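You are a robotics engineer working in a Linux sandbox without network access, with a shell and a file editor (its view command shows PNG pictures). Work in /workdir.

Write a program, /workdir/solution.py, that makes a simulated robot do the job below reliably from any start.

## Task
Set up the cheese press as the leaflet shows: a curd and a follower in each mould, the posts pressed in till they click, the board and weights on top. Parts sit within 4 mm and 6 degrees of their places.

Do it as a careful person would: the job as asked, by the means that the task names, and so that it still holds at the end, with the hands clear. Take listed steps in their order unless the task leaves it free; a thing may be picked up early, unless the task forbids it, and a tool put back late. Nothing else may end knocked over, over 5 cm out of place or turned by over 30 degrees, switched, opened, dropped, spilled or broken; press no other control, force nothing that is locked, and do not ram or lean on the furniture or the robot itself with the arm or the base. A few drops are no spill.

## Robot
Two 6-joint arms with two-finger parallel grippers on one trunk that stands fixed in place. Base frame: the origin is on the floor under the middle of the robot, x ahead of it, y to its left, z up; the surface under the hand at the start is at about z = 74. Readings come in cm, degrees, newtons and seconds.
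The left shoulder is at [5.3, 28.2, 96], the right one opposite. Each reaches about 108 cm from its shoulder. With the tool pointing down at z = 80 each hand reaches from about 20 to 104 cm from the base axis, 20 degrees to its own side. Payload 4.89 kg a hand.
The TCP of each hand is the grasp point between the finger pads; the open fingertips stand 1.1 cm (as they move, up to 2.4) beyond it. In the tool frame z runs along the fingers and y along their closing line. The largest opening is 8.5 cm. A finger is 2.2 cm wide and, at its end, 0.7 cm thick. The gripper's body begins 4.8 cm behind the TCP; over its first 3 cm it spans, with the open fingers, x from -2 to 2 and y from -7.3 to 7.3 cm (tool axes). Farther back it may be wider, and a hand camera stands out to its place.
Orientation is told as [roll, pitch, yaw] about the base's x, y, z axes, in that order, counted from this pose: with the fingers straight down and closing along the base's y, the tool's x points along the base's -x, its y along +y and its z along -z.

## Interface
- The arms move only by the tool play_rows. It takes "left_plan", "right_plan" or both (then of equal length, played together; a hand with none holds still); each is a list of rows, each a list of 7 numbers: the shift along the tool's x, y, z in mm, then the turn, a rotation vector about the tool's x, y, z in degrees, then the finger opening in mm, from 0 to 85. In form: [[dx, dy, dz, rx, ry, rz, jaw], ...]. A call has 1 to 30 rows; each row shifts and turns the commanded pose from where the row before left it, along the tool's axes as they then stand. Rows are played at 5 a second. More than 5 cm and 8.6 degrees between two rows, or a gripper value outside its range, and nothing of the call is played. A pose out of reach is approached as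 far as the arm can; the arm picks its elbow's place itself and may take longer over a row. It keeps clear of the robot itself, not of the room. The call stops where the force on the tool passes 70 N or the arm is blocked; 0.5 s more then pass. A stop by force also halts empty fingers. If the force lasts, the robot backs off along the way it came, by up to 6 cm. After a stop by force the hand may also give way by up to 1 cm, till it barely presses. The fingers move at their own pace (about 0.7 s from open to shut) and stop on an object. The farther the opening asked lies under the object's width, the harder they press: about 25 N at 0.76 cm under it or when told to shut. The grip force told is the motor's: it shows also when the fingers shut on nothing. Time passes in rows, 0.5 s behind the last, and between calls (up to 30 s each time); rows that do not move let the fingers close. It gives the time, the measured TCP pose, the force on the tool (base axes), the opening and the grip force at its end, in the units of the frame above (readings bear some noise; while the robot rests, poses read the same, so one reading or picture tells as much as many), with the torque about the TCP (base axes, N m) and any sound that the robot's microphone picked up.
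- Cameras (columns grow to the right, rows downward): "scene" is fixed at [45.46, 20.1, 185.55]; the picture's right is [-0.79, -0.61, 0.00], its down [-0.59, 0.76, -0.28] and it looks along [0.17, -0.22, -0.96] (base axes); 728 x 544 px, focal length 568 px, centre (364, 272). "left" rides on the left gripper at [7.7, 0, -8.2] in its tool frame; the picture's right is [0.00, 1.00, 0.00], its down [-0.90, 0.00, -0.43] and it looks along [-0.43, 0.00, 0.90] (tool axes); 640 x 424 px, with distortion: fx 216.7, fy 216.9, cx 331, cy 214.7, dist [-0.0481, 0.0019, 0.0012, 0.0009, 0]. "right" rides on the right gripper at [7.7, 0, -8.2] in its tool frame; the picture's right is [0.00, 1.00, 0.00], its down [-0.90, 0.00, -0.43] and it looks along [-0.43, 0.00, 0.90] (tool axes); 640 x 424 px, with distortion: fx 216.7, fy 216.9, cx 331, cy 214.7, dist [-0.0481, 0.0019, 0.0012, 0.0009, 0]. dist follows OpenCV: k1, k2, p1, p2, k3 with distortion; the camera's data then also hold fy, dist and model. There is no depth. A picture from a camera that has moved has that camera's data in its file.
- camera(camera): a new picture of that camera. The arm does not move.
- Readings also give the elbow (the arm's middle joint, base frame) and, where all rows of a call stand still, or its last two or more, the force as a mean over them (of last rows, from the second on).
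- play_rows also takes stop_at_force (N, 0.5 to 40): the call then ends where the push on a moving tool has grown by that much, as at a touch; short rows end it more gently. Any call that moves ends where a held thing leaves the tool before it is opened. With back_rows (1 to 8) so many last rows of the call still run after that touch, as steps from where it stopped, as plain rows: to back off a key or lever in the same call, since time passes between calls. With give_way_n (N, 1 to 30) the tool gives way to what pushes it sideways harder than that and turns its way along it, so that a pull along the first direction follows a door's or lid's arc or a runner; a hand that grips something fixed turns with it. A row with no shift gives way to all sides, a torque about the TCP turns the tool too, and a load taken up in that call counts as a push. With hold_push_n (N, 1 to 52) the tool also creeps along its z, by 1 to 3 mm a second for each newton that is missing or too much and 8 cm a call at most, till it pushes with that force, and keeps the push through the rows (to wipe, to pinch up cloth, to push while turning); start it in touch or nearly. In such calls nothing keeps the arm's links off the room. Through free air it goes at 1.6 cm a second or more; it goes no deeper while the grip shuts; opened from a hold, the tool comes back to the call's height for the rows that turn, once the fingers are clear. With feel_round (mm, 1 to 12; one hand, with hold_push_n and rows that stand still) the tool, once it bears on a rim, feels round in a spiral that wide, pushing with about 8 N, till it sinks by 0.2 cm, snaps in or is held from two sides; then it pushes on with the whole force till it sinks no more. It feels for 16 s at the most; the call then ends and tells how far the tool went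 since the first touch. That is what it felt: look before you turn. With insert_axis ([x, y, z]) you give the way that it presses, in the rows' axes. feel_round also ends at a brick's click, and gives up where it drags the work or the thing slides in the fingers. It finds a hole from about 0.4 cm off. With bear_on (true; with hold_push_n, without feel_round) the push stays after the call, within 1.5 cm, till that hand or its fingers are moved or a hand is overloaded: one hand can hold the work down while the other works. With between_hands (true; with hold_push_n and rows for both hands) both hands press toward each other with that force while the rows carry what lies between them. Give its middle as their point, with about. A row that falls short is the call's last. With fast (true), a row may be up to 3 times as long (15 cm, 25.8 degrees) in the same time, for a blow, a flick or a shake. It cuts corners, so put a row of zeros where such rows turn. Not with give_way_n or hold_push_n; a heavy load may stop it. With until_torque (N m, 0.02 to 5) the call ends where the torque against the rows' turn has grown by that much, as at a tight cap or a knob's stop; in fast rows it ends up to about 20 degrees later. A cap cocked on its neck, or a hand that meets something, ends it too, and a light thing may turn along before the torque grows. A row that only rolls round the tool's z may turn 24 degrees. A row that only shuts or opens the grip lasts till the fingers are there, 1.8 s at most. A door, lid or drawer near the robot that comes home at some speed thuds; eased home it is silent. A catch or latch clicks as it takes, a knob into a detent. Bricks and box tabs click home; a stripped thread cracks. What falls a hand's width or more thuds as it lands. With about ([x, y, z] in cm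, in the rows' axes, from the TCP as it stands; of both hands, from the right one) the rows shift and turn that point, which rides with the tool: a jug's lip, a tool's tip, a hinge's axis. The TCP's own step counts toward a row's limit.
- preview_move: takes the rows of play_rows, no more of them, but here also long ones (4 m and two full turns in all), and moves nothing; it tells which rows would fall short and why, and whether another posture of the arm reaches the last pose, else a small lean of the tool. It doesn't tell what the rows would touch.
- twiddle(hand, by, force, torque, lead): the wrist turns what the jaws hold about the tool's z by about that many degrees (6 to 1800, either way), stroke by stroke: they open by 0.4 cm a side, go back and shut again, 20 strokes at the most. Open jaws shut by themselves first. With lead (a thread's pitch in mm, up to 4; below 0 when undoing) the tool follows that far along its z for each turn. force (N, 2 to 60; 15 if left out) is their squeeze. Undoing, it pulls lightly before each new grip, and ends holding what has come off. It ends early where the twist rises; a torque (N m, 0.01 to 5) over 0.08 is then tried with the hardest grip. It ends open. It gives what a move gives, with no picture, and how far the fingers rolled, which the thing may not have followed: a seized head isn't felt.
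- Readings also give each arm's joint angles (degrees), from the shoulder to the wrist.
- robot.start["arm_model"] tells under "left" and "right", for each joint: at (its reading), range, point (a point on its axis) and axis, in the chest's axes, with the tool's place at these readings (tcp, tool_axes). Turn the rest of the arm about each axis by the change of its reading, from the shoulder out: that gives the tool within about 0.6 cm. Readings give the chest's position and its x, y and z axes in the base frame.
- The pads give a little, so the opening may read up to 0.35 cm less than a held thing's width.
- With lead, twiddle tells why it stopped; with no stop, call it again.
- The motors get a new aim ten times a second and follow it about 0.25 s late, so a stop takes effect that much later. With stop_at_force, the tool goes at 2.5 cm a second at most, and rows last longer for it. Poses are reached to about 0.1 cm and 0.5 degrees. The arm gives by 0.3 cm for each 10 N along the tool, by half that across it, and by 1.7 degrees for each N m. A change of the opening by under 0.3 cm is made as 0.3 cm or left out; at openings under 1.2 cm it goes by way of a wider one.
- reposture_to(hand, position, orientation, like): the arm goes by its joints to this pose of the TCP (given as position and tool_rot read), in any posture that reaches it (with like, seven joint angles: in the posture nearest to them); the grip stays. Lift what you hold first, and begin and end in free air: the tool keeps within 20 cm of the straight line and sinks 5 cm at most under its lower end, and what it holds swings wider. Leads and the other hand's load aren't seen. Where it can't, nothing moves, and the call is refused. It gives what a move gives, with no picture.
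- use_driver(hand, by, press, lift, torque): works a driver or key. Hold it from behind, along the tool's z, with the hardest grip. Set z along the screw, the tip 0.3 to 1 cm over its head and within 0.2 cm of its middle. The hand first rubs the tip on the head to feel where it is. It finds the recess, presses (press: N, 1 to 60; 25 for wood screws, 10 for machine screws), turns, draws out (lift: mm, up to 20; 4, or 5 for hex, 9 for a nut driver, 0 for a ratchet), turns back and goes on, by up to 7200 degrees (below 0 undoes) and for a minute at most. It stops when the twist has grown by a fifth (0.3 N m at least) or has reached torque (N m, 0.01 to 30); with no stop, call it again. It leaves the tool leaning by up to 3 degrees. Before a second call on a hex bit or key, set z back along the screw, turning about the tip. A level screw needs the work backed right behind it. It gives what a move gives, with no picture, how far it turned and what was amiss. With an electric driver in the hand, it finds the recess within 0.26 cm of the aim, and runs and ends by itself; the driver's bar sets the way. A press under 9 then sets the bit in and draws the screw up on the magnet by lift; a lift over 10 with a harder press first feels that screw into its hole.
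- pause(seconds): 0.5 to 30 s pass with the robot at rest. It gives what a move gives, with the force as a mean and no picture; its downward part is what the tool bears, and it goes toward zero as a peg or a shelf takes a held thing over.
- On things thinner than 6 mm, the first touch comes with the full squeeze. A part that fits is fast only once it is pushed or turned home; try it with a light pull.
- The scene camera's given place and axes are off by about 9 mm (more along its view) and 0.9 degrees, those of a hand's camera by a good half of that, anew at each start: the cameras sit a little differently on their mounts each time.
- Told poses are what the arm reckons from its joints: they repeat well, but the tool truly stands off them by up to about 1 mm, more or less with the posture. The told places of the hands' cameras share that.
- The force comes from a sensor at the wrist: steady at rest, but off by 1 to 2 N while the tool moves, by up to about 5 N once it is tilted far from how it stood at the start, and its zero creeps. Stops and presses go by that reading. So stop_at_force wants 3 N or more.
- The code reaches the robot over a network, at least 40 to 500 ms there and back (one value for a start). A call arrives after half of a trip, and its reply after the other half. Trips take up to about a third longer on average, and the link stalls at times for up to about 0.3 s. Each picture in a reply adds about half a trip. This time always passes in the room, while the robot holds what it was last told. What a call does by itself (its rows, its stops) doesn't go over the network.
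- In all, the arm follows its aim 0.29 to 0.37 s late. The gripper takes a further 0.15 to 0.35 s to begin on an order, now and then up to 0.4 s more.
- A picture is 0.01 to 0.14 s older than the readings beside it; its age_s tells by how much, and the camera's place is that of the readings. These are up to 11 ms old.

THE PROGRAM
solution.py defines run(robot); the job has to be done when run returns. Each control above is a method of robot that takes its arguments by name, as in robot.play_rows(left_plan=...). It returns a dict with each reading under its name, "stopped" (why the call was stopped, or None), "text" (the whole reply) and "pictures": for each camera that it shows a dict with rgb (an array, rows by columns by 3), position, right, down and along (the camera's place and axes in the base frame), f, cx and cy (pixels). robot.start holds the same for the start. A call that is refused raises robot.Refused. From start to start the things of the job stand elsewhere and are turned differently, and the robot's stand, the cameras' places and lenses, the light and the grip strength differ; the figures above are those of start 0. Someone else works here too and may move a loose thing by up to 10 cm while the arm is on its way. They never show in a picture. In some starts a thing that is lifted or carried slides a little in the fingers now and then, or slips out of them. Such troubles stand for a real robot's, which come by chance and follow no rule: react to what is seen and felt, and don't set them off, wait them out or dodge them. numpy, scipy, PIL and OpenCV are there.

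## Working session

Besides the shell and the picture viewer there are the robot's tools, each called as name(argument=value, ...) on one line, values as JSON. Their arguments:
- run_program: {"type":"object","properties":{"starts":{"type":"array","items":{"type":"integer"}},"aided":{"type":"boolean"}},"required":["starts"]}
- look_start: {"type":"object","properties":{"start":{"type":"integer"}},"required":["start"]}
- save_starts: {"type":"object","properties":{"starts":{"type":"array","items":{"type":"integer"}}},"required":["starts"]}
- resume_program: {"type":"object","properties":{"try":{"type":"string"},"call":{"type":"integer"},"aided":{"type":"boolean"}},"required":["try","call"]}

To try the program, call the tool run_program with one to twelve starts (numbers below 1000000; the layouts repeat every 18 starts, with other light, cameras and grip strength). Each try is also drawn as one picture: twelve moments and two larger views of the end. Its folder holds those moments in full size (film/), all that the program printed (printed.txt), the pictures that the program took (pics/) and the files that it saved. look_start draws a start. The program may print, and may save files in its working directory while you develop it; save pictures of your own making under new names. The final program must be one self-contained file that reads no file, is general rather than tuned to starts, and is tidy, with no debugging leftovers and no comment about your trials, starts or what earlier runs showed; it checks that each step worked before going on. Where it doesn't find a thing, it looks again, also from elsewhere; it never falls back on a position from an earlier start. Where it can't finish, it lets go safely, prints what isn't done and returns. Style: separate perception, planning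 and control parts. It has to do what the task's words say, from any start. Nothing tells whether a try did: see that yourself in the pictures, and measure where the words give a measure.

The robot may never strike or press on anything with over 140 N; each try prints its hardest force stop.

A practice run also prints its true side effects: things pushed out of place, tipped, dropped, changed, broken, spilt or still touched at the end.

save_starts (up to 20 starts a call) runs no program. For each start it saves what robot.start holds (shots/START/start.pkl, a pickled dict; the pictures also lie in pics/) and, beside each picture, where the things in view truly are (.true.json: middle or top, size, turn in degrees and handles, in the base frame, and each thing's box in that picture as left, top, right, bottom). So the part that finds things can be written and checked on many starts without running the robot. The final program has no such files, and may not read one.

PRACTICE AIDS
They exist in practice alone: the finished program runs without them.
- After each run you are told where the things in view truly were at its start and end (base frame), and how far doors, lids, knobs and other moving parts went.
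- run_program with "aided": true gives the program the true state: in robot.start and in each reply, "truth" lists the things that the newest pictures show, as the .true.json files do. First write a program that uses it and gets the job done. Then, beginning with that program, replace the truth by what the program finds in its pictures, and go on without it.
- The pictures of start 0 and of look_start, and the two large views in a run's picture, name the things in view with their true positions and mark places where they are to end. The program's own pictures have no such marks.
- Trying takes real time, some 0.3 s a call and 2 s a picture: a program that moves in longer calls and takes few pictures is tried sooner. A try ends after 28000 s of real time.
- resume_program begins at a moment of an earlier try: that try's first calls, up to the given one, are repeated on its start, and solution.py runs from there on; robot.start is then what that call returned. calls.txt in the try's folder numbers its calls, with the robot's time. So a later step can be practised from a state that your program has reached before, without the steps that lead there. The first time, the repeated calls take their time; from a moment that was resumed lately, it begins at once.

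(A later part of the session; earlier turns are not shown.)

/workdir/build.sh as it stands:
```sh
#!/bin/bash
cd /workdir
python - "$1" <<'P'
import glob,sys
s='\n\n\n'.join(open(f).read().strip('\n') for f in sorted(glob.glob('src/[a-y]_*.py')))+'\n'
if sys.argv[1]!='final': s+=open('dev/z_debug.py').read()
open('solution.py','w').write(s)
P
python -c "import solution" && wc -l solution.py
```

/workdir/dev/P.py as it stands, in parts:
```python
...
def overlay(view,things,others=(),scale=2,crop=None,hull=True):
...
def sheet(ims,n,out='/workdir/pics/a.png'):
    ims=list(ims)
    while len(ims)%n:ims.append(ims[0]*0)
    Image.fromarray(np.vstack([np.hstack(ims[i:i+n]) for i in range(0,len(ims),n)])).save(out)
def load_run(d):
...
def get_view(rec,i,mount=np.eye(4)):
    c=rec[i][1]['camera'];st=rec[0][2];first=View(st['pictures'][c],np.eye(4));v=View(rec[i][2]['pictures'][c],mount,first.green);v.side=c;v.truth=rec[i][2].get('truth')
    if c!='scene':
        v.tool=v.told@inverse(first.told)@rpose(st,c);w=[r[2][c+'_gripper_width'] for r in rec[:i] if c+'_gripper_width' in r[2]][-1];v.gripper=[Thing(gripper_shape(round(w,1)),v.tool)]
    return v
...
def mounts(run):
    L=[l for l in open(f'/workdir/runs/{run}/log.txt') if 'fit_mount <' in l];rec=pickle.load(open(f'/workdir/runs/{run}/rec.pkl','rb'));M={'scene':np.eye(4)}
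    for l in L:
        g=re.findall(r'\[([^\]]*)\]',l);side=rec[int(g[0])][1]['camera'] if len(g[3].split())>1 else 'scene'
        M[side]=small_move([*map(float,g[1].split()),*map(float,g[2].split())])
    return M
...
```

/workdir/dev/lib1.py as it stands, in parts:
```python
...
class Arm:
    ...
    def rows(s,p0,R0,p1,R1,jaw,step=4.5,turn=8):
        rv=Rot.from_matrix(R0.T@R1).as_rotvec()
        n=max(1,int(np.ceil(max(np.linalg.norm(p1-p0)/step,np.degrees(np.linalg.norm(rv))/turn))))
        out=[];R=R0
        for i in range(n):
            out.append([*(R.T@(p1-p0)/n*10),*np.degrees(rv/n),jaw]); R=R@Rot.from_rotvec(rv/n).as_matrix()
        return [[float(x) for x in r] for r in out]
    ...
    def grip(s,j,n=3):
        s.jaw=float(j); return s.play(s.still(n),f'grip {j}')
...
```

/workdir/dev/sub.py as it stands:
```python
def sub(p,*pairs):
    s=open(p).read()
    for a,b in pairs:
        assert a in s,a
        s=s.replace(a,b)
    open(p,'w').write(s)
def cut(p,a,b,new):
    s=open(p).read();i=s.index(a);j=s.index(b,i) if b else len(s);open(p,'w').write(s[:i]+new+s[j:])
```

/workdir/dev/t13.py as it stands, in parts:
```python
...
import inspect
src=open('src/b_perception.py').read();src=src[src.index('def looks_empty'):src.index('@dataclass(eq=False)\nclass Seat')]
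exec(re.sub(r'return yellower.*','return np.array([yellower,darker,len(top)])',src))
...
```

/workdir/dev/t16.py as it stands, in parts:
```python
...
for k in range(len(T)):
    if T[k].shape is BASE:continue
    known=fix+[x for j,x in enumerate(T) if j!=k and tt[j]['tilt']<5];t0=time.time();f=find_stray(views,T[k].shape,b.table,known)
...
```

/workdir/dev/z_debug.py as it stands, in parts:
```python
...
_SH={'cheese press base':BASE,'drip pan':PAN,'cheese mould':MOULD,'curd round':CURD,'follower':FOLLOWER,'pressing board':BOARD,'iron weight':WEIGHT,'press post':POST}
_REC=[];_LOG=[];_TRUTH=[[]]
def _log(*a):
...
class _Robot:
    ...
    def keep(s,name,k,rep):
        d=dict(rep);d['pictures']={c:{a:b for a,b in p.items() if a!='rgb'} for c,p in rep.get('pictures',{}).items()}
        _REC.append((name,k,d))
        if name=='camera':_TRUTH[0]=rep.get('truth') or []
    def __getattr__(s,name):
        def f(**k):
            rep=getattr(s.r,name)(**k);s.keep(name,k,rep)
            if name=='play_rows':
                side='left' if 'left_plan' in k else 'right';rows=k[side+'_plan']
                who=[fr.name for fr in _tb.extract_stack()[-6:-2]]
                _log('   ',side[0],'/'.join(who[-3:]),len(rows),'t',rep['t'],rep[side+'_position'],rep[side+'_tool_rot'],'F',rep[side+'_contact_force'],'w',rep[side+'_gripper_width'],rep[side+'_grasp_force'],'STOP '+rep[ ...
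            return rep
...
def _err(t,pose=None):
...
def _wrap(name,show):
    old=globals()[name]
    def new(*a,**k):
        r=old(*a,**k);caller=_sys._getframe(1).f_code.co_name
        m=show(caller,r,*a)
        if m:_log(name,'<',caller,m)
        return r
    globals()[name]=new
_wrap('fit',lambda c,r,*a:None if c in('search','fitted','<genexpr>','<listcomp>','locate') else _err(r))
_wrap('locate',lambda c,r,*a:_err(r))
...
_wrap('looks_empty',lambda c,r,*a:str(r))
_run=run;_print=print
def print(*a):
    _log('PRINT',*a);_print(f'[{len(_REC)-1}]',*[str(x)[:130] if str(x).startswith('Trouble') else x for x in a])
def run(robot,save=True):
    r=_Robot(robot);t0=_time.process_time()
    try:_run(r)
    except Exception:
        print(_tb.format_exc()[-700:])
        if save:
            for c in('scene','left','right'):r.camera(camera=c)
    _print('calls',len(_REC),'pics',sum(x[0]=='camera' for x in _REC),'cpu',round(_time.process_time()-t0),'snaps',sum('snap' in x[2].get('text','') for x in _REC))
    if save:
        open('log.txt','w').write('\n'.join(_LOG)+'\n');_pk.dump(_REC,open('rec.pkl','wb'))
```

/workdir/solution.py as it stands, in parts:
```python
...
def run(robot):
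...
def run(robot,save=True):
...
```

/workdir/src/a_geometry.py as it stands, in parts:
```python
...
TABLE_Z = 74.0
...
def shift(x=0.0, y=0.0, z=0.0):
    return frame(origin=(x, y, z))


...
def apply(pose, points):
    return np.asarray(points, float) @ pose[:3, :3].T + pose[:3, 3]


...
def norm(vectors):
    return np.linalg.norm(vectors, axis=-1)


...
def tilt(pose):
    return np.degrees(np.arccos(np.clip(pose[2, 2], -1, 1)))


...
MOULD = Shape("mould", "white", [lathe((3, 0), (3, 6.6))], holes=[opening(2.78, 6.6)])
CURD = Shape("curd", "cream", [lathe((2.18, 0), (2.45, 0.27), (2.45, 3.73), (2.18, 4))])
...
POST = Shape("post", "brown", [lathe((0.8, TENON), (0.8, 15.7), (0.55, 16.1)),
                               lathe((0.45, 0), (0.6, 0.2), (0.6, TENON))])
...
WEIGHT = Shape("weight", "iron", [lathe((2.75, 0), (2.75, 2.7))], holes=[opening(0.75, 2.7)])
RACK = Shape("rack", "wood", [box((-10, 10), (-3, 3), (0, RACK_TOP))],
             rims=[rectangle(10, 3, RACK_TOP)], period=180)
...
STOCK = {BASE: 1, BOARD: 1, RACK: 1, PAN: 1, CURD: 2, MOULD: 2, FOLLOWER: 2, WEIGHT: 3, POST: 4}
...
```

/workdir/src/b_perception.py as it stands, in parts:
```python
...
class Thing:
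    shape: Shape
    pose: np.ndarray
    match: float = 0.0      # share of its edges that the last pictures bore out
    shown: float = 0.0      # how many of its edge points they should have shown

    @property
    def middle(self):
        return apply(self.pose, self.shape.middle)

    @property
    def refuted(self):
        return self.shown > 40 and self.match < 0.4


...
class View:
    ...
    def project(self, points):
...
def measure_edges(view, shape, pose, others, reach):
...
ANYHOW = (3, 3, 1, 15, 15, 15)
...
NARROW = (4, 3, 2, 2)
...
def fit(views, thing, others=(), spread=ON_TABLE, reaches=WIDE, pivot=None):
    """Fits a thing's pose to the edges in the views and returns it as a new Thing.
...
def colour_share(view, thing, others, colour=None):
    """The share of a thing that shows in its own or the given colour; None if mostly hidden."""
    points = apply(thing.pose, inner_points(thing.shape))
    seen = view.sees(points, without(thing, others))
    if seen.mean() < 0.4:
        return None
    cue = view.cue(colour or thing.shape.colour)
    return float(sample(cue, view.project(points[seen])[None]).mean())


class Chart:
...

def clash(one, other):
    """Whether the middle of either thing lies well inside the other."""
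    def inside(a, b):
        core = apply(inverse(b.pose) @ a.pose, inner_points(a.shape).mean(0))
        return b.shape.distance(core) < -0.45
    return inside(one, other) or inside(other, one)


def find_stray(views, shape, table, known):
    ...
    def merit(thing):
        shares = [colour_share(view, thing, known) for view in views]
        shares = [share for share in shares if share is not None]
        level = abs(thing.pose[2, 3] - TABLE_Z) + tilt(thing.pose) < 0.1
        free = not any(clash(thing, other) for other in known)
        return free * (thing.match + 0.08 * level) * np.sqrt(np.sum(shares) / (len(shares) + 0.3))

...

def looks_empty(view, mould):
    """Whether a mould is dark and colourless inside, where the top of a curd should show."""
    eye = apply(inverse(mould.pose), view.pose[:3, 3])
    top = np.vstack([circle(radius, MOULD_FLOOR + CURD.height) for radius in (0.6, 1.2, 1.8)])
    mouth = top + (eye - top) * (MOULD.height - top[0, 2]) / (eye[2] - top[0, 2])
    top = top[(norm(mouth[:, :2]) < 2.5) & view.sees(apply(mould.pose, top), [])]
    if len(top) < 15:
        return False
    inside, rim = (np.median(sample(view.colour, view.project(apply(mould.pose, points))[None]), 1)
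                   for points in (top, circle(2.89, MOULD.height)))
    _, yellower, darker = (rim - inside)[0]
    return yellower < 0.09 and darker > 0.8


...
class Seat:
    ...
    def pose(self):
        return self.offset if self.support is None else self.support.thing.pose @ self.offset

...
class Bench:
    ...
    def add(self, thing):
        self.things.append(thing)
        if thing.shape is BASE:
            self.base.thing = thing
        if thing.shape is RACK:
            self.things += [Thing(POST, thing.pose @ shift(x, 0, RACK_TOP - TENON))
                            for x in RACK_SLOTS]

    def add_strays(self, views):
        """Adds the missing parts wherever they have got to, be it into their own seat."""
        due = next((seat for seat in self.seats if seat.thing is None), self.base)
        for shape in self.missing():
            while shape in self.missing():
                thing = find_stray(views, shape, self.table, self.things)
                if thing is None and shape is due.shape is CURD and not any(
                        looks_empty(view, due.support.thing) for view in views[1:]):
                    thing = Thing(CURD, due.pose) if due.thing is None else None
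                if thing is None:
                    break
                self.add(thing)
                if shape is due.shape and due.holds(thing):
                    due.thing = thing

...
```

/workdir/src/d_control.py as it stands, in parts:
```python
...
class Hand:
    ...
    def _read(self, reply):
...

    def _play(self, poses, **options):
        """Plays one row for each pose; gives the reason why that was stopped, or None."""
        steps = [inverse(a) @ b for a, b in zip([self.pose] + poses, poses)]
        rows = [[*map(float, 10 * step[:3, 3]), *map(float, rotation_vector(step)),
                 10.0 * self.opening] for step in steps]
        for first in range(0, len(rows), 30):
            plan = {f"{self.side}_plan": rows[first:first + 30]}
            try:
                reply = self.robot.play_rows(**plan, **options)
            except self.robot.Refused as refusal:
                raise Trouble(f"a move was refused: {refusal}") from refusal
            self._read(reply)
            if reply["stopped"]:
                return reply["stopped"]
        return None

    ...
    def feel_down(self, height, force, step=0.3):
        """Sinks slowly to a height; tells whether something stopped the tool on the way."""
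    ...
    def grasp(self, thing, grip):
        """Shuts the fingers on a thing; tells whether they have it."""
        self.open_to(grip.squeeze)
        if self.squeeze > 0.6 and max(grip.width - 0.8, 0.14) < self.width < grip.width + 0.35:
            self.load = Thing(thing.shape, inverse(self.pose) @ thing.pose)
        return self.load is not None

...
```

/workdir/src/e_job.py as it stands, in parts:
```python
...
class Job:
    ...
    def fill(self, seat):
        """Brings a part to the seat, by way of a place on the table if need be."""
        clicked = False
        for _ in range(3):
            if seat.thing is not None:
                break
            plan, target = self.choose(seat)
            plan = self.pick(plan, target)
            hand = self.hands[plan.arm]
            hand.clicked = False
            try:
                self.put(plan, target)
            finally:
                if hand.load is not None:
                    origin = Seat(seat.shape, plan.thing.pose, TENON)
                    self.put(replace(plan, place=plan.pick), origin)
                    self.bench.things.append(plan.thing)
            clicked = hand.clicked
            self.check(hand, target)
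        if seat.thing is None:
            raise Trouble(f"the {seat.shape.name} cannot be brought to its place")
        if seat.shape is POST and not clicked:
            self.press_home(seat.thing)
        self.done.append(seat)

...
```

```bash
cd /workdir && sed -i 's/view.sees(W,in_line(\[view\],t,others))/view.sees(W,without(t,others))/' dev/P.py && timeout 550 python dev/t14.py 007_start1 007_start6 007_start7 2>&1 | tail -30
```

```text
('drip pan', 0) 6 xy 0.09 0.13 z 0.02 0.04 m 0.95 0.94
('drip pan', 1.1) 6 xy 0.09 0.13 z 0.03 0.05 m 0.94 0.88
('mould', 0) 12 xy 0.10 0.15 z 0.01 0.04 m 0.88 0.77
('mould', 1.1) 12 xy 0.10 0.14 z 0.03 0.08 m 0.89 0.79
('curd', 0) 12 xy 0.10 0.14 z 0.00 0.02 m 0.64 0.56
('curd', 1.1) 12 xy 0.08 0.13 z 0.03 0.07 m 0.64 0.56
('follower', 0) 12 xy 0.07 0.13 z 0.00 0.02 m 0.94 0.89
('follower', 1.1) 12 xy 0.07 0.13 z 0.02 0.07 m 0.94 0.90
('post', 0) 28 xy 0.09 0.18 z 0.01 0.24 m 0.81 0.66
('post', 1.1) 28 xy 0.10 0.18 z 0.07 0.19 m 0.81 0.60
('board', 0) 2 xy 0.08 0.09 z 0.00 0.00 m 0.98 0.97
('board', 1.1) 2 xy 0.08 0.09 z 0.01 0.01 m 0.98 0.97
('weight', 0) 7 xy 0.07 0.11 z 0.01 0.01 m 0.80 0.69
('weight', 1.1) 7 xy 0.06 0.11 z 0.05 0.07 m 0.79 0.69
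```

```bash
cd /workdir && cat > dev/t17.py <<'E'
exec(open('dev/P.py').read())
rec=load_run('007_start6');M=mounts('007_start6');cams=[i for i,r in enumerate(rec) if r[0]=='camera' and 317<i<338];print(cams)
views=[get_view(rec,i,M[rec[i][1]['camera']]) for i in cams];v=views[0]
for t in v.truth:
    if t['name']=='press post':print(t)
t=[t for t in v.truth if t['name']=='press post' and t['tilt']>10][0]
vs=sorted(views[1:],key=lambda w:norm(w.pose[:2,3]-t['centre'][:2]))[:3]
sheet([overlay(w,[],scale=4,crop=[*w.project(np.array(t['centre'])),60],hull=False) for w in [v]+vs],4)
E
python dev/t17.py
```

```text
[320, 323, 325, 327, 329, 333, 335]
{'name': 'press post', 'centre': [86.7, 13.1, 83.6], 'size': [1.6, 1.6, 16.1], 'yaw': -68.0, 'tilt': 0, 'foot_top_z': [75.5, 91.6]}
{'name': 'press post', 'centre': [84.6, -6.4, 83.6], 'size': [1.6, 1.6, 16.1], 'yaw': -81.0, 'tilt': 0, 'foot_top_z': [75.5, 91.6]}
{'name': 'press post', 'centre': [77.7, 14.1, 83.6], 'size': [1.6, 1.6, 16.1], 'yaw': -66.0, 'tilt': 0, 'foot_top_z': [75.5, 91.6]}
{'name': 'press post', 'centre': [100.1, 28.4, 81.3], 'size': [1.6, 1.6, 16.1], 'yaw': -87.0, 'tilt': 58, 'foot_top_z': [76.3, 86.2]}
```

View /workdir/pics/a.png

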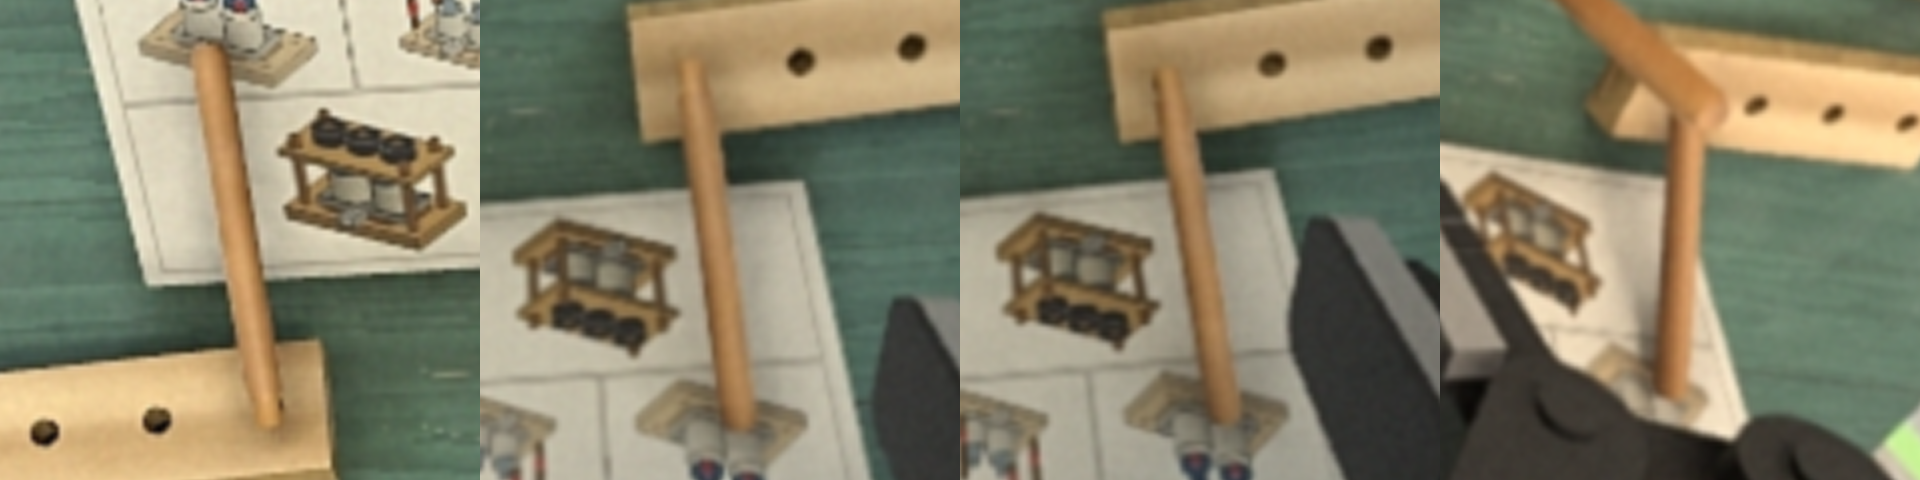

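```bash
cd /workdir && cat > /tmp/e.py <<'E'
exec(open('dev/sub.py').read())
p='src/b_perception.py'
sub(p,('''def clash(one, other):''','''def right_way_round(views, thing, others):
    """Fits a thing anew, trying either end first and shifts along its axis."""
    def sharpness(guess):
        measured = [measure_edges(view, guess.shape, guess.pose, others, 2) for view in views]
        return (sum(edges.weights @ np.exp(-2 * edges.offsets ** 2) for edges in measured)
                / max(guess.shown, 12.0))
    shifts = np.arange(-2, 2.1, 0.5) if thing.shape is POST else (0.0,)
    return max((fit(views, Thing(way.shape, way.pose @ shift(z=z)), others, ANYHOW, (5,) + NARROW)
                for way in (thing, upended(thing)) for z in shifts), key=sharpness)


def clash(one, other):'''),
('''        free = not any(clash(thing, other) for other in known)
''','''        free = (apply(thing.pose, shape.corners)[:, 2].min() > TABLE_Z - 0.5
                and not any(clash(thing, other) for other in known))
'''),
('''        return None
    return upended(best) if shape in (CURD, WEIGHT) and tilt(best.pose) > 90 else best
''','''        return None
    if shape in (POST, MOULD):
        return right_way_round(views, best, known)
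    return upended(best) if shape in (CURD, WEIGHT) and tilt(best.pose) > 90 else best
'''),
('''def looks_empty(view, mould):
    """Whether a mould is dark and colourless inside, where the top of a curd should show."""''',
'''def looks_empty(view, mould):
    """Whether a mould is dark and colourless where a curd's top should be; None if that is hidden."""'''),
('''    if len(top) < 15:
        return False
''','''    if len(top) < 15:
        return None
'''),
('''    return yellower < 0.09 and darker > 0.8''','''    return bool(yellower < 0.09 and darker > 0.8)'''),
('''        if thing.shape is RACK:
''','''        if thing.shape is RACK and not any(other.shape is POST for other in self.things):
'''),
('''                if thing is None and shape is due.shape is CURD and not any(
                        looks_empty(view, due.support.thing) for view in views[1:]):
                    thing = Thing(CURD, due.pose) if due.thing is None else None
''','''                if thing is None and due.thing is None and shape is due.shape is CURD:
                    verdicts = [looks_empty(view, due.support.thing) for view in views]
                    if verdicts.count(False) > verdicts.count(True):
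                        thing = Thing(CURD, due.pose)
'''))
sub('src/e_job.py',('''            if hand.load is not None:
                hand.feel_down(TABLE_Z + 2, 5)''','''            if hand.gripping:
                hand.feel_down(TABLE_Z + 2, 5)'''))
sub('src/d_control.py',('''    def _play(self, poses''','''    @property
    def gripping(self):
        return self.squeeze > 0.6 and self.width > 0.14

    def _play(self, poses'''),
('''        if self.squeeze > 0.6 and max(grip.width - 0.8, 0.14) < self.width < grip.width + 0.35:''',
'''        if self.gripping and grip.width - 0.8 < self.width < grip.width + 0.35:'''))
E
python /tmp/e.py && sed -i "s/    if T\[k\].shape is BASE:continue/    if T[k].shape is BASE or (len(sys.argv)>1 and T[k].shape.name not in sys.argv):continue/" dev/t16.py && timeout 550 python dev/t16.py post mould; grep -n -i "leave\|left the\|thud\|slip" runs/007_start[67]/log.txt runs/005_start*/log.txt | cut -c1-330 | head
```

```text
[320, 323, 325, 327, 329, 333, 335]
cheese mould [80.7, 0.1, 80.7] 0 (array([80.21, -1.28, 80.73]), 102, np.float64(0.61)) 11
cheese mould [81.6, 7.7, 80.7] 0 None 11
press post [86.7, 13.1, 83.6] 0 (array([86.62, 13.11, 83.65]), 0, np.float64(0.96)) 6
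press post [84.6, -6.4, 83.6] 0 (array([84.52, -6.32, 83.65]), 0, np.float64(0.97)) 3
press post [77.7, 14.1, 83.6] 0 (array([77.72, 14.12, 83.64]), 0, np.float64(0.92)) 9
press post [100.1, 28.4, 81.3] 58 (array([100.15,  28.18,  81.56]), 58, np.float64(0.8)) 9
runs/007_start6/log.txt:88:[61]     r put/travel/follow 18 t 130.7 [83.46, -7.64, 87.72] [-0.4, -9.9, 11.1] F [0.2, -0.6, -1.0] w 5.4 0.0 STOP stopped in row 11 (right hand): the held thing left the tool; the commanded pose is now the measured one
runs/007_start6/log.txt:89:[61] PRINT Trouble: a move was stopped in row 11 (right hand): the held thing left the tool; the commanded pose is now the measured one.
runs/007_start7/log.txt:452:[318]     l put/travel/follow 23 t 633.0 [57.99, 16.67, 92.56] [0.2, 0.4, -3.8] F [0.6, -0.7, -0.1] w 0.0 12.1 STOP stopped in row 14 (left hand): the held thing left the tool; the commanded pose is now the measured one heard: thud
runs/007_start7/log.txt:453:[318] PRINT Trouble: a move was stopped in row 14 (left hand): the held thing left the tool; the commanded pose is now the measured one.
```

```bash
cd /workdir && cat > /tmp/e.py <<'E'
exec(open('dev/sub.py').read())
sub('dev/z_debug.py',('''            rep=getattr(s.r,name)(**k);s.keep(name,k,rep)
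''','''            fr=[f.name for f in _tb.extract_stack()[-6:]]
            if name=='play_rows' and _DUE and fr[-5:-2]==['put','travel','follow']:
                key=[x for x in k if x.endswith('_plan')][0];rows=k[key];n=int(_DUE.pop()*len(rows));w=_REC[-1][2][key[:-5]+'_gripper_width']
                k={key:(rows[:n]+[r[:6]+[min(85,10*w+12)] for r in (rows+[[0]*7]*3)[n:n+3]])[:30]};rep=s.r.play_rows(**k);s.keep(name,k,rep)
                k={key:[[0]*6+[min(85,10*w+12)]]*3};rep=s.r.play_rows(**k);s.keep(name,k,rep)
                k={key:[[0]*6+[rows[0][6]]]*3};rep=s.r.play_rows(**k);rep['stopped']=f'TEST DROP row {n}/{len(rows)}'
            else: rep=getattr(s.r,name)(**k)
            s.keep(name,k,rep)
'''),('_REC=[];','_DUE=[];_DROPS={};_REC=[];'),
('''_run=run;''','''_put=Job.put
def put(self,plan,seat):
    q=_DROPS.get(seat.shape.name)
    if q and seat.support is not None:
        f=q.pop(0)
        if f is not None:_DUE.append(f)
    return _put(self,plan,seat)
Job.put=put
_wrap('find_stray',lambda c,r,*a:_err(r))
_wrap('plan_relay',lambda c,r,*a:'None' if r is None else f'{r[:3,3]} t{tilt(r):.0f}')
def _schedule(start):
    g=np.random.default_rng(int(abs(start['left_position'][0]*1e4+start['left_position'][1]*100))+_SALT)
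    names=list(_ALWAYS)+list(g.choice(_POOL,_EXTRA,replace=False)) if _EXTRA else _ALWAYS
    for n in names:
        c=[v for k,v in STOCK.items() if k.name==n][0];_DROPS[str(n)]=_DROPS.get(n,[])+[None]*int(g.integers(c if list(names).count(n)==1 else 2))+[round(float(g.uniform(.1,.85)),2)]
    if _DROPS:_print(_DROPS)
_run=run;'''),
('''    r=_Robot(robot);''','''    _schedule(robot.start);r=_Robot(robot);'''),
("'search','fitted','<genexpr>','<listcomp>','locate')","'search','fitted','<genexpr>','<listcomp>','locate','is_gone')"))
sub('build.sh',("s+=open('dev/z_debug.py').read()","s+=open('dev/z_debug.py').read()+open('dev/z_conf.py').read()"))
E
python /tmp/e.py && echo "_SALT=0;_ALWAYS=[];_EXTRA=0;_POOL=['drip pan','mould','curd','follower','board','weight']" > dev/z_conf.py && ./build.sh
```

```text
1909 solution.py
```

run_program(starts=[1,6,14,15], aided=true)

```text
start 1: the program ran to its end; ended at 1 s after 3 calls; force stops 0; side effects: none; picture: runs/008_start1/film.png
truly, at the start (base frame, cm): cheese press base middle [73.4, -2.4, 75.8], turned 84.0 degrees; drip pan middle [93.8, -23.3, 75.0], turned -174.0 degrees; cheese mould middle [53.8, -3.0, 77.3], turned -128.0 degrees; curd round middle [53.3, -11.8, 76.8], turned 84.0 degrees; follower middle [56.1, -33.6, 76.9], turned -43.0 degrees; cheese mould middle [70.1, -25.7, 77.3], turned -69.0 degrees; curd round middle [59.1, -46.3, 76.0], turned 154.0 degrees; follower middle [77.4, -37.0, 76.9], turned -143.0 degrees; pressing board middle [71.2, 34.1, 76.4], turned -94.0 degrees; iron weight middle [55.8, 47.5, 75.3], turned 37.0 degrees; iron weight middle [53.1, 30.2, 75.3], turned 40.0 degrees; iron weight middle [58.1, 11.4, 75.3], turned -79.0 degrees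; press post middle [83.6, 44.0, 83.1], turned -88.0 degrees; press post middle [83.8, 39.0, 83.1], turned -88.0 degrees; press post middle [83.9, 34.0, 83.1], turned -88.0 degrees; press post middle [84.1, 29.0, 83.1], turned -88.0 degrees
truly, at the end (base frame, cm): cheese press base middle [73.4, -2.4, 75.8], turned 84.0 degrees; drip pan middle [93.8, -23.3, 75.0], turned -174.0 degrees; cheese mould middle [53.8, -3.0, 77.3], turned -128.0 degrees; curd round middle [53.3, -11.8, 76.8], turned 84.0 degrees; follower middle [56.1, -33.6, 76.9], turned -43.0 degrees; cheese mould middle [70.1, -25.7, 77.3], turned -69.0 degrees; curd round middle [59.1, -46.3, 76.0], turned 154.0 degrees; follower middle [77.4, -37.0, 76.9], turned -143.0 degrees; pressing board middle [71.2, 34.1, 76.4], turned -94.0 degrees; iron weight middle [55.8, 47.5, 75.3], turned 37.0 degrees; iron weight middle [53.1, 30.2, 75.3], turned 40.0 degrees; iron weight middle [58.1, 11.4, 75.3], turned -79.0 degrees; press post middle [83.6, 44.0, 83.1], turned -88.0 degrees; press post middle [83.8, 39.0, 83.1], turned -88.0 degrees; press post middle [83.9, 34.0, 83.1], turned -88.0 degrees; press post middle [84.1, 29.0, 83.1], turned -88.0 degrees
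[0] :
  File "solution.py", line 1901, in run
    try:_run(r)
        ~~~~^^^
  File "solution.py", line 1817, in run
    job = Job(robot)
  File "solution.py", line 1501, in __init__
    self.hands = {hand.arm: hand for hand in (Hand(robot, "left"), Hand(robot, "right"))}
                                              ~~~~^^^^^^^^^^^^^^^
  File "solution.py", line 1382, in __init__
    self._read(robot.start)
    ~~~~~~~~~~^^^^^^^^^^^^^
  File "solution.py", line 1392, in _read
    if self.width < 0.12 or (self.squeeze < 0.4 and self.width < self.opening + 0.1):
                                                                 ^^^^^^^^^^^^
AttributeError: 'Hand' object has no attribute 'opening'

calls 4 pics 3 cpu 0 snaps 0

start 6: the program ran to its end; ended at 0 s after 3 calls; force stops 0; side effects: none; picture: runs/008_start6/film.png
truly, at the start (base frame, cm): cheese press base middle [81.2, 3.9, 75.8], turned -96.0 degrees; drip pan middle [98.6, -21.2, 75.0], turned -82.0 degrees; cheese mould middle [95.4, -5.2, 77.3], turned 92.0 degrees; curd round middle [68.0, -28.2, 76.0], turned 165.0 degrees; follower middle [81.2, -39.4, 76.9], turned 165.0 degrees; cheese mould middle [85.6, -24.7, 77.3], turned 65.0 degrees; curd round middle [71.8, -36.7, 76.0], turned 84.0 degrees; follower middle [90.9, -36.7, 76.9], turned -175.0 degrees; pressing board middle [79.6, 41.4, 76.4], turned -90.0 degrees; iron weight middle [65.2, 28.2, 75.3], turned -4.0 degrees; iron weight middle [64.9, 0.2, 75.3], turned -21.0 degrees; iron weight middle [66.0, 18.9, 75.3], turned 151.0 degrees; press post middle [93.2, 42.9, 83.1], turned -86.0 degrees; press post middle [93.5, 37.9, 83.1], turned -86.0 degrees; press post middle [93.9, 32.9, 83.1], turned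 -86.0 degrees; press post middle [94.2, 28.0, 83.1], turned -86.0 degrees
truly, at the end (base frame, cm): cheese press base middle [81.2, 3.9, 75.8], turned -96.0 degrees; drip pan middle [98.6, -21.2, 75.0], turned -82.0 degrees; cheese mould middle [95.4, -5.2, 77.3], turned 92.0 degrees; curd round middle [68.0, -28.2, 76.0], turned 165.0 degrees; follower middle [81.2, -39.4, 76.9], turned 165.0 degrees; cheese mould middle [85.6, -24.7, 77.3], turned 65.0 degrees; curd round middle [71.8, -36.7, 76.0], turned 84.0 degrees; follower middle [90.9, -36.7, 76.9], turned -175.0 degrees; pressing board middle [79.6, 41.4, 76.4], turned -90.0 degrees; iron weight middle [65.2, 28.2, 75.3], turned -4.0 degrees; iron weight middle [64.9, 0.2, 75.3], turned -21.0 degrees; iron weight middle [66.0, 18.9, 75.3], turned 151.0 degrees; press post middle [93.2, 42.9, 83.1], turned -86.0 degrees; press post middle [93.5, 37.9, 83.1], turned -86.0 degrees; press post middle [93.9, 32.9, 83.1], turned -86.0 degrees; press post middle [94.2, 28.0, 83.1], turned -86.0 degrees
[0] :
  File "solution.py", line 1901, in run
    try:_run(r)
        ~~~~^^^
  File "solution.py", line 1817, in run
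    job = Job(robot)
  File "solution.py", line 1501, in __init__
    self.hands = {hand.arm: hand for hand in (Hand(robot, "left"), Hand(robot, "right"))}
                                              ~~~~^^^^^^^^^^^^^^^
  File "solution.py", line 1382, in __init__
    self._read(robot.start)
    ~~~~~~~~~~^^^^^^^^^^^^^
  File "solution.py", line 1392, in _read
    if self.width < 0.12 or (self.squeeze < 0.4 and self.width < self.opening + 0.1):
                                                                 ^^^^^^^^^^^^
AttributeError: 'Hand' object has no attribute 'opening'

calls 4 pics 3 cpu 0 snaps 0

start 14: the program ran to its end; ended at 1 s after 3 calls; force stops 0; side effects: none; picture: runs/008_start14/film.png
truly, at the start (base frame, cm): cheese press base middle [90.9, -11.4, 75.8], turned -83.0 degrees; drip pan middle [103.2, -49.1, 75.0], turned 80.0 degrees; cheese mould middle [76.7, -8.0, 77.3], turned 107.0 degrees; curd round middle [79.4, -44.0, 76.0], turned -103.0 degrees; follower middle [91.5, -31.1, 76.9], turned 56.0 degrees; cheese mould middle [67.2, -50.2, 77.3], turned -103.0 degrees; curd round middle [68.6, -30.1, 76.8], turned 96.0 degrees; follower middle [89.8, -56.2, 76.9], turned 86.0 degrees; pressing board middle [78.2, 17.2, 76.4], turned -95.0 degrees; iron weight middle [65.4, 6.9, 75.3], turned 71.0 degrees; iron weight middle [64.0, -2.0, 75.3], turned -23.0 degrees; iron weight middle [66.6, -13.7, 75.3], turned -35.0 degrees; press post middle [90.5, 26.1, 83.1], turned -86.0 degrees; press post middle [90.9, 21.1, 83.1], turned -86.0 degrees; press post middle [91.2, 16.1, 83.1], turned -86.0 degrees; press post middle [91.6, 11.1, 83.1], turned -86.0 degrees
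truly, at the end (base frame, cm): cheese press base middle [90.9, -11.4, 75.8], turned -83.0 degrees; drip pan middle [103.2, -49.1, 75.0], turned 80.0 degrees; cheese mould middle [76.7, -8.0, 77.3], turned 107.0 degrees; curd round middle [79.4, -44.0, 76.0], turned -103.0 degrees; follower middle [91.5, -31.1, 76.9], turned 56.0 degrees; cheese mould middle [67.2, -50.2, 77.3], turned -103.0 degrees; curd round middle [68.6, -30.1, 76.8], turned 96.0 degrees; follower middle [89.8, -56.2, 76.9], turned 86.0 degrees; pressing board middle [78.2, 17.2, 76.4], turned -95.0 degrees; iron weight middle [65.4, 6.9, 75.3], turned 71.0 degrees; iron weight middle [64.0, -2.0, 75.3], turned -23.0 degrees; iron weight middle [66.6, -13.7, 75.3], turned -35.0 degrees; press post middle [90.5, 26.1, 83.1], turned -86.0 degrees; press post middle [90.9, 21.1, 83.1], turned -86.0 degrees; press post middle [91.2, 16.1, 83.1], turned -86.0 degrees; press post middle [91.6, 11.1, 83.1], turned -86.0 degrees
[0] :
  File "solution.py", line 1901, in run
    try:_run(r)
        ~~~~^^^
  File "solution.py", line 1817, in run
    job = Job(robot)
  File "solution.py", line 1501, in __init__
    self.hands = {hand.arm: hand for hand in (Hand(robot, "left"), Hand(robot, "right"))}
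                                              ~~~~^^^^^^^^^^^^^^^
  File "solution.py", line 1382, in __init__
    self._read(robot.start)
    ~~~~~~~~~~^^^^^^^^^^^^^
  File "solution.py", line 1392, in _read
    if self.width < 0.12 or (self.squeeze < 0.4 and self.width < self.opening + 0.1):
                                                                 ^^^^^^^^^^^^
AttributeError: 'Hand' object has no attribute 'opening'

calls 4 pics 3 cpu 0 snaps 0

start 15: the program ran to its end; ended at 1 s after 3 calls; force stops 0; side effects: none; picture: runs/008_start15/film.png
truly, at the start (base frame, cm): cheese press base middle [83.6, 4.1, 75.8], turned 3.0 degrees; drip pan middle [84.8, -26.6, 75.0], turned 177.0 degrees; cheese mould middle [67.5, -42.2, 77.3], turned 10.0 degrees; curd round middle [67.1, -9.9, 76.8], turned -140.0 degrees; follower middle [83.5, -39.2, 76.9], turned -120.0 degrees; cheese mould middle [98.7, -11.1, 77.3], turned -35.0 degrees; curd round middle [67.1, -33.6, 76.0], turned -67.0 degrees; follower middle [83.0, -8.9, 76.9], turned -143.0 degrees; pressing board middle [78.2, 27.7, 76.4], turned -94.0 degrees; iron weight middle [63.7, -0.5, 75.3], turned -134.0 degrees; iron weight middle [95.8, 46.5, 75.3], turned 8.0 degrees; iron weight middle [59.4, 9.0, 75.3], turned 142.0 degrees; press post middle [93.3, 31.3, 83.1], turned -95.0 degrees; press post middle [92.8, 26.4, 83.1], turned -95.0 degrees; press post middle [92.4, 21.4, 83.1], turned -95.0 degrees; press post middle [91.9, 16.4, 83.1], turned -95.0 degrees
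truly, at the end (base frame, cm): cheese press base middle [83.6, 4.1, 75.8], turned 3.0 degrees; drip pan middle [84.8, -26.6, 75.0], turned 177.0 degrees; cheese mould middle [67.5, -42.2, 77.3], turned 10.0 degrees; curd round middle [67.1, -9.9, 76.8], turned -140.0 degrees; follower middle [83.5, -39.2, 76.9], turned -120.0 degrees; cheese mould middle [98.7, -11.1, 77.3], turned -35.0 degrees; curd round middle [67.1, -33.6, 76.0], turned -67.0 degrees; follower middle [83.0, -8.9, 76.9], turned -143.0 degrees; pressing board middle [78.2, 27.7, 76.4], turned -94.0 degrees; iron weight middle [63.7, -0.5, 75.3], turned -134.0 degrees; iron weight middle [95.8, 46.5, 75.3], turned 8.0 degrees; iron weight middle [59.4, 9.0, 75.3], turned 142.0 degrees; press post middle [93.3, 31.3, 83.1], turned -95.0 degrees; press post middle [92.8, 26.4, 83.1], turned -95.0 degrees; press post middle [92.4, 21.4, 83.1], turned -95.0 degrees; press post middle [91.9, 16.4, 83.1], turned -95.0 degrees
[0] :
  File "solution.py", line 1901, in run
    try:_run(r)
        ~~~~^^^
  File "solution.py", line 1817, in run
    job = Job(robot)
  File "solution.py", line 1501, in __init__
    self.hands = {hand.arm: hand for hand in (Hand(robot, "left"), Hand(robot, "right"))}
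                                              ~~~~^^^^^^^^^^^^^^^
  File "solution.py", line 1382, in __init__
    self._read(robot.start)
    ~~~~~~~~~~^^^^^^^^^^^^^
  File "solution.py", line 1392, in _read
    if self.width < 0.12 or (self.squeeze < 0.4 and self.width < self.opening + 0.1):
                                                                 ^^^^^^^^^^^^
AttributeError: 'Hand' object has no attribute 'opening'

calls 4 pics 3 cpu 0 snaps 0
```

```bash
cd /workdir && cat > /tmp/e.py <<'E'
exec(open('dev/sub.py').read())
sub('src/d_control.py',('''        self._read(robot.start)
        self.opening = min(self.width, 8.5)
''','''        self.opening = min(robot.start[f"{side}_gripper_width"], 8.5)
        self._read(robot.start)
'''))
E
python /tmp/e.py && rm -rf runs/008_* && ./build.sh && cat > dev/replay.py <<'E'
exec(open('dev/P.py').read())
import solution as S
rec=load_run(sys.argv[1])
class Over(BaseException):pass
class R:
    start=rec[0][2];Refused=KeyError;i=0
    def nxt(s,name,k):
        s.i+=1
        if s.i>=len(rec) or rec[s.i][0]!=name or set(k)!=set(rec[s.i][1]):raise Over
        return rec[s.i][2]
    def camera(s,**k):return s.nxt('camera',k)
    def play_rows(s,**k):return s.nxt('play_rows',k)
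r=R()
try:S.run(r,save=False)
except Over:print('diverged at',r.i)
open('/tmp/replay.log','w').write('\n'.join(S._LOG))
E
timeout 500 python dev/replay.py 007_start7; python -m pyflakes solution.py 2>&1 | head -5
```

```text
1909 solution.py
[318] Trouble: a move was stopped in row 14 (left hand): the held thing left the tool; the commanded pose is now the measured one.
diverged at 322
python3.13: No module named pyflakes
```

run_program(starts=[1,6,14,15], aided=true)

```text
start 1: the program ran to its end; ended at 1828 s after 1189 calls; force stops 0; side effects: none; picture: runs/009_start1/film.png
truly, at the start (base frame, cm): cheese press base middle [73.4, -2.4, 75.8], turned 84.0 degrees; drip pan middle [93.8, -23.3, 75.0], turned -174.0 degrees; cheese mould middle [53.8, -3.0, 77.3], turned -128.0 degrees; curd round middle [53.3, -11.8, 76.8], turned 84.0 degrees; follower middle [56.1, -33.6, 76.9], turned -43.0 degrees; cheese mould middle [70.1, -25.7, 77.3], turned -69.0 degrees; curd round middle [59.1, -46.3, 76.0], turned 154.0 degrees; follower middle [77.4, -37.0, 76.9], turned -143.0 degrees; pressing board middle [71.2, 34.1, 76.4], turned -94.0 degrees; iron weight middle [55.8, 47.5, 75.3], turned 37.0 degrees; iron weight middle [53.1, 30.2, 75.3], turned 40.0 degrees; iron weight middle [58.1, 11.4, 75.3], turned -79.0 degrees; press post middle [83.6, 44.0, 83.1], turned -88.0 degrees; press post middle [83.8, 39.0, 83.1], turned -88.0 degrees; press post middle [83.9, 34.0, 83.1], turned -88.0 degrees; press post middle [84.1, 29.0, 83.1], turned -88.0 degrees
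truly, at the end (base frame, cm): cheese press base middle [80.1, 3.7, 75.8], turned 95.0 degrees; drip pan middle [82.5, 3.9, 78.0], turned 95.0 degrees; cheese mould middle [80.4, -0.1, 80.7], turned -127.0 degrees; follower middle [80.4, 0.0, 84.7], turned -35.0 degrees; cheese mould middle [79.9, 7.4, 80.7], turned -16.0 degrees; follower middle [80.0, 7.4, 84.7], turned -155.0 degrees; pressing board middle [71.2, 34.1, 76.4], turned -94.0 degrees; iron weight middle [55.8, 47.5, 75.3], turned 37.0 degrees; iron weight middle [53.1, 30.2, 75.3], turned 40.0 degrees; iron weight middle [58.1, 11.4, 75.3], turned -79.0 degrees; press post middle [85.4, -5.7, 83.6], turned -58.0 degrees; press post middle [90.5, 37.6, 76.5], turned -105.0 degrees; press post middle [76.4, -6.4, 83.6], turned -55.0 degrees; press post middle [83.8, 13.9, 83.6], turned -41.0 degrees
[13] Trouble: the views of the base do not agree.
[175] Trouble: a move was stopped in row 13 (right hand): the held thing left the tool; the commanded pose is now the measured one.
[496] Trouble: the post does not go into its place.
[609] Trouble: the post does not go into its place.
[765] Trouble: the post does not go into its place.
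[940] Trouble: the post does not go into its place.
[1022] Trouble: the post does not go into its place.
[1104] Trouble: the post does not go into its place.
[1187] Trouble: the post does not go into its place.
[1187] Stopped: a step failed too often.
[1189] Not done: post, board, weight, weight, weight.
calls 1190 pics 220 cpu 101 snaps 3

start 6: the program ran to its end; ended at 918 s after 492 calls; force stops 1, the hardest at 70 N; side effects: none; picture: runs/009_start6/film.png
truly, at the start (base frame, cm): cheese press base middle [81.2, 3.9, 75.8], turned -96.0 degrees; drip pan middle [98.6, -21.2, 75.0], turned -82.0 degrees; cheese mould middle [95.4, -5.2, 77.3], turned 92.0 degrees; curd round middle [68.0, -28.2, 76.0], turned 165.0 degrees; follower middle [81.2, -39.4, 76.9], turned 165.0 degrees; cheese mould middle [85.6, -24.7, 77.3], turned 65.0 degrees; curd round middle [71.8, -36.7, 76.0], turned 84.0 degrees; follower middle [90.9, -36.7, 76.9], turned -175.0 degrees; pressing board middle [79.6, 41.4, 76.4], turned -90.0 degrees; iron weight middle [65.2, 28.2, 75.3], turned -4.0 degrees; iron weight middle [64.9, 0.2, 75.3], turned -21.0 degrees; iron weight middle [66.0, 18.9, 75.3], turned 151.0 degrees; press post middle [93.2, 42.9, 83.1], turned -86.0 degrees; press post middle [93.5, 37.9, 83.1], turned -86.0 degrees; press post middle [93.9, 32.9, 83.1], turned -86.0 degrees; press post middle [94.2, 28.0, 83.1], turned -86.0 degrees
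truly, at the end (base frame, cm): cheese press base middle [81.2, 3.9, 75.8], turned -96.0 degrees; drip pan middle [79.0, 4.1, 78.0], turned -96.0 degrees; cheese mould middle [80.7, 0.0, 80.7], turned 128.0 degrees; follower middle [80.7, 0.0, 84.7], turned 169.0 degrees; cheese mould middle [81.6, 7.7, 80.7], turned 94.0 degrees; follower middle [81.6, 7.7, 84.7], turned -150.0 degrees; pressing board middle [81.2, 3.8, 90.0], turned -96.0 degrees; iron weight middle [81.8, 9.9, 90.3], turned -69.0 degrees; iron weight middle [80.6, -2.2, 90.3], turned 73.0 degrees; iron weight middle [81.1, 3.8, 90.3], turned 130.0 degrees; press post middle [86.7, 13.1, 83.6], turned -64.0 degrees; press post middle [84.7, -6.4, 83.6], turned -54.0 degrees; press post middle [77.8, 14.1, 83.6], turned -67.0 degrees; press post middle [75.7, -5.4, 83.6], turned -96.0 degrees
[116] Trouble: a move was stopped in row 7 (right hand): the held thing left the tool; the commanded pose is now the measured one.
[186] Trouble: a move was stopped in row 11 (right hand): the held thing left the tool; the commanded pose is now the measured one.
[411] Trouble: the weight has slipped out of the fingers.
[444] Trouble: a move was stopped in row 10 (right hand): the held thing left the tool; the commanded pose is now the measured one.
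[492] The cheese press is set up.
calls 493 pics 139 cpu 60 snaps 4

start 14: the program ran to its end; ended at 1051 s after 505 calls; force stops 0; side effects: none; picture: runs/009_start14/film.png
truly, at the start (base frame, cm): cheese press base middle [90.9, -11.4, 75.8], turned -83.0 degrees; drip pan middle [103.2, -49.1, 75.0], turned 80.0 degrees; cheese mould middle [76.7, -8.0, 77.3], turned 107.0 degrees; curd round middle [79.4, -44.0, 76.0], turned -103.0 degrees; follower middle [91.5, -31.1, 76.9], turned 56.0 degrees; cheese mould middle [67.2, -50.2, 77.3], turned -103.0 degrees; curd round middle [68.6, -30.1, 76.8], turned 96.0 degrees; follower middle [89.8, -56.2, 76.9], turned 86.0 degrees; pressing board middle [78.2, 17.2, 76.4], turned -95.0 degrees; iron weight middle [65.4, 6.9, 75.3], turned 71.0 degrees; iron weight middle [64.0, -2.0, 75.3], turned -23.0 degrees; iron weight middle [66.6, -13.7, 75.3], turned -35.0 degrees; press post middle [90.5, 26.1, 83.1], turned -86.0 degrees; press post middle [90.9, 21.1, 83.1], turned -86.0 degrees; press post middle [91.2, 16.1, 83.1], turned -86.0 degrees; press post middle [91.6, 11.1, 83.1], turned -86.0 degrees
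truly, at the end (base frame, cm): cheese press base middle [90.7, -11.5, 75.8], turned -83.0 degrees; drip pan middle [88.5, -11.8, 78.0], turned -83.0 degrees; cheese mould middle [91.3, -15.2, 80.7], turned 103.0 degrees; follower middle [91.2, -15.2, 84.7], turned 67.0 degrees; cheese mould middle [90.3, -7.8, 80.7], turned -39.0 degrees; follower middle [90.3, -7.8, 84.7], turned 87.0 degrees; pressing board middle [78.2, 17.2, 76.4], turned -95.0 degrees; iron weight middle [65.4, 6.9, 75.3], turned 71.0 degrees; iron weight middle [64.0, -2.0, 75.3], turned -23.0 degrees; iron weight middle [66.6, -13.7, 75.3], turned -35.0 degrees; press post middle [94.0, -1.2, 83.6], turned -82.0 degrees; press post middle [87.5, -21.8, 83.6], turned -82.0 degrees; press post middle [77.5, -0.1, 75.6], turned 5.0 degrees; press post middle [96.4, -20.7, 83.6], turned -128.0 degrees
[40] Trouble: a move was stopped in row 6 (right hand): the held thing left the tool; the commanded pose is now the measured one.
[73] Trouble: a move was stopped in row 5 (right hand): the held thing left the tool; the commanded pose is now the measured one.
[117] Trouble: the drip pan does not sit right.
[141] Trouble: the drip pan does not sit right.
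[278] Trouble: a move was stopped in row 9 (right hand): the held thing left the tool; the commanded pose is now the measured one.
[417] Trouble: a move was stopped in row 12 (left hand): the held thing left the tool; the commanded pose is now the measured one.
[439] Trouble: no post is to be seen.
[459] Trouble: no post is to be seen.
[479] Trouble: no post is to be seen.
[501] Trouble: no post can be brought to its place.
[503] Trouble: no post can be brought to its place.
[505] Trouble: no post can be brought to its place.
[505] Stopped: a step failed too often.
[505] Not done: post, board, weight, weight, weight.
calls 506 pics 162 cpu 217 snaps 3

start 15: the program ran to its end; ended at 856 s after 449 calls; force stops 0; side effects: none; picture: runs/009_start15/film.png
truly, at the start (base frame, cm): cheese press base middle [83.6, 4.1, 75.8], turned 3.0 degrees; drip pan middle [84.8, -26.6, 75.0], turned 177.0 degrees; cheese mould middle [67.5, -42.2, 77.3], turned 10.0 degrees; curd round middle [67.1, -9.9, 76.8], turned -140.0 degrees; follower middle [83.5, -39.2, 76.9], turned -120.0 degrees; cheese mould middle [98.7, -11.1, 77.3], turned -35.0 degrees; curd round middle [67.1, -33.6, 76.0], turned -67.0 degrees; follower middle [83.0, -8.9, 76.9], turned -143.0 degrees; pressing board middle [78.2, 27.7, 76.4], turned -94.0 degrees; iron weight middle [63.7, -0.5, 75.3], turned -134.0 degrees; iron weight middle [95.8, 46.5, 75.3], turned 8.0 degrees; iron weight middle [59.4, 9.0, 75.3], turned 142.0 degrees; press post middle [93.3, 31.3, 83.1], turned -95.0 degrees; press post middle [92.8, 26.4, 83.1], turned -95.0 degrees; press post middle [92.4, 21.4, 83.1], turned -95.0 degrees; press post middle [91.9, 16.4, 83.1], turned -95.0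 degrees
truly, at the end (base frame, cm): cheese press base middle [83.5, 4.1, 75.8], turned 4.0 degrees; drip pan middle [83.6, 1.8, 78.0], turned 4.0 degrees; cheese mould middle [87.3, 4.2, 80.7], turned 25.0 degrees; follower middle [79.6, 3.7, 84.7], turned -135.0 degrees; cheese mould middle [79.7, 3.7, 80.7], turned -31.0 degrees; follower middle [87.2, 4.3, 84.7], turned 178.0 degrees; pressing board middle [83.4, 4.1, 90.0], turned -176.0 degrees; iron weight middle [83.4, 4.2, 90.3], turned -130.0 degrees; iron weight middle [89.4, 4.5, 90.3], turned 12.0 degrees; iron weight middle [77.3, 3.8, 90.3], turned 165.0 degrees; press post middle [73.4, 7.9, 83.6], turned -101.0 degrees; press post middle [74.0, -1.1, 83.6], turned -146.0 degrees; press post middle [93.0, 9.2, 83.6], turned -145.0 degrees; press post middle [93.6, 0.3, 83.6], turned -159.0 degrees
[76] Trouble: the drip pan does not sit right.
[191] Trouble: a move was stopped in row 11 (right hand): the held thing left the tool; the commanded pose is now the measured one.
[449] The cheese press is set up.
calls 450 pics 116 cpu 53 snaps 4
```

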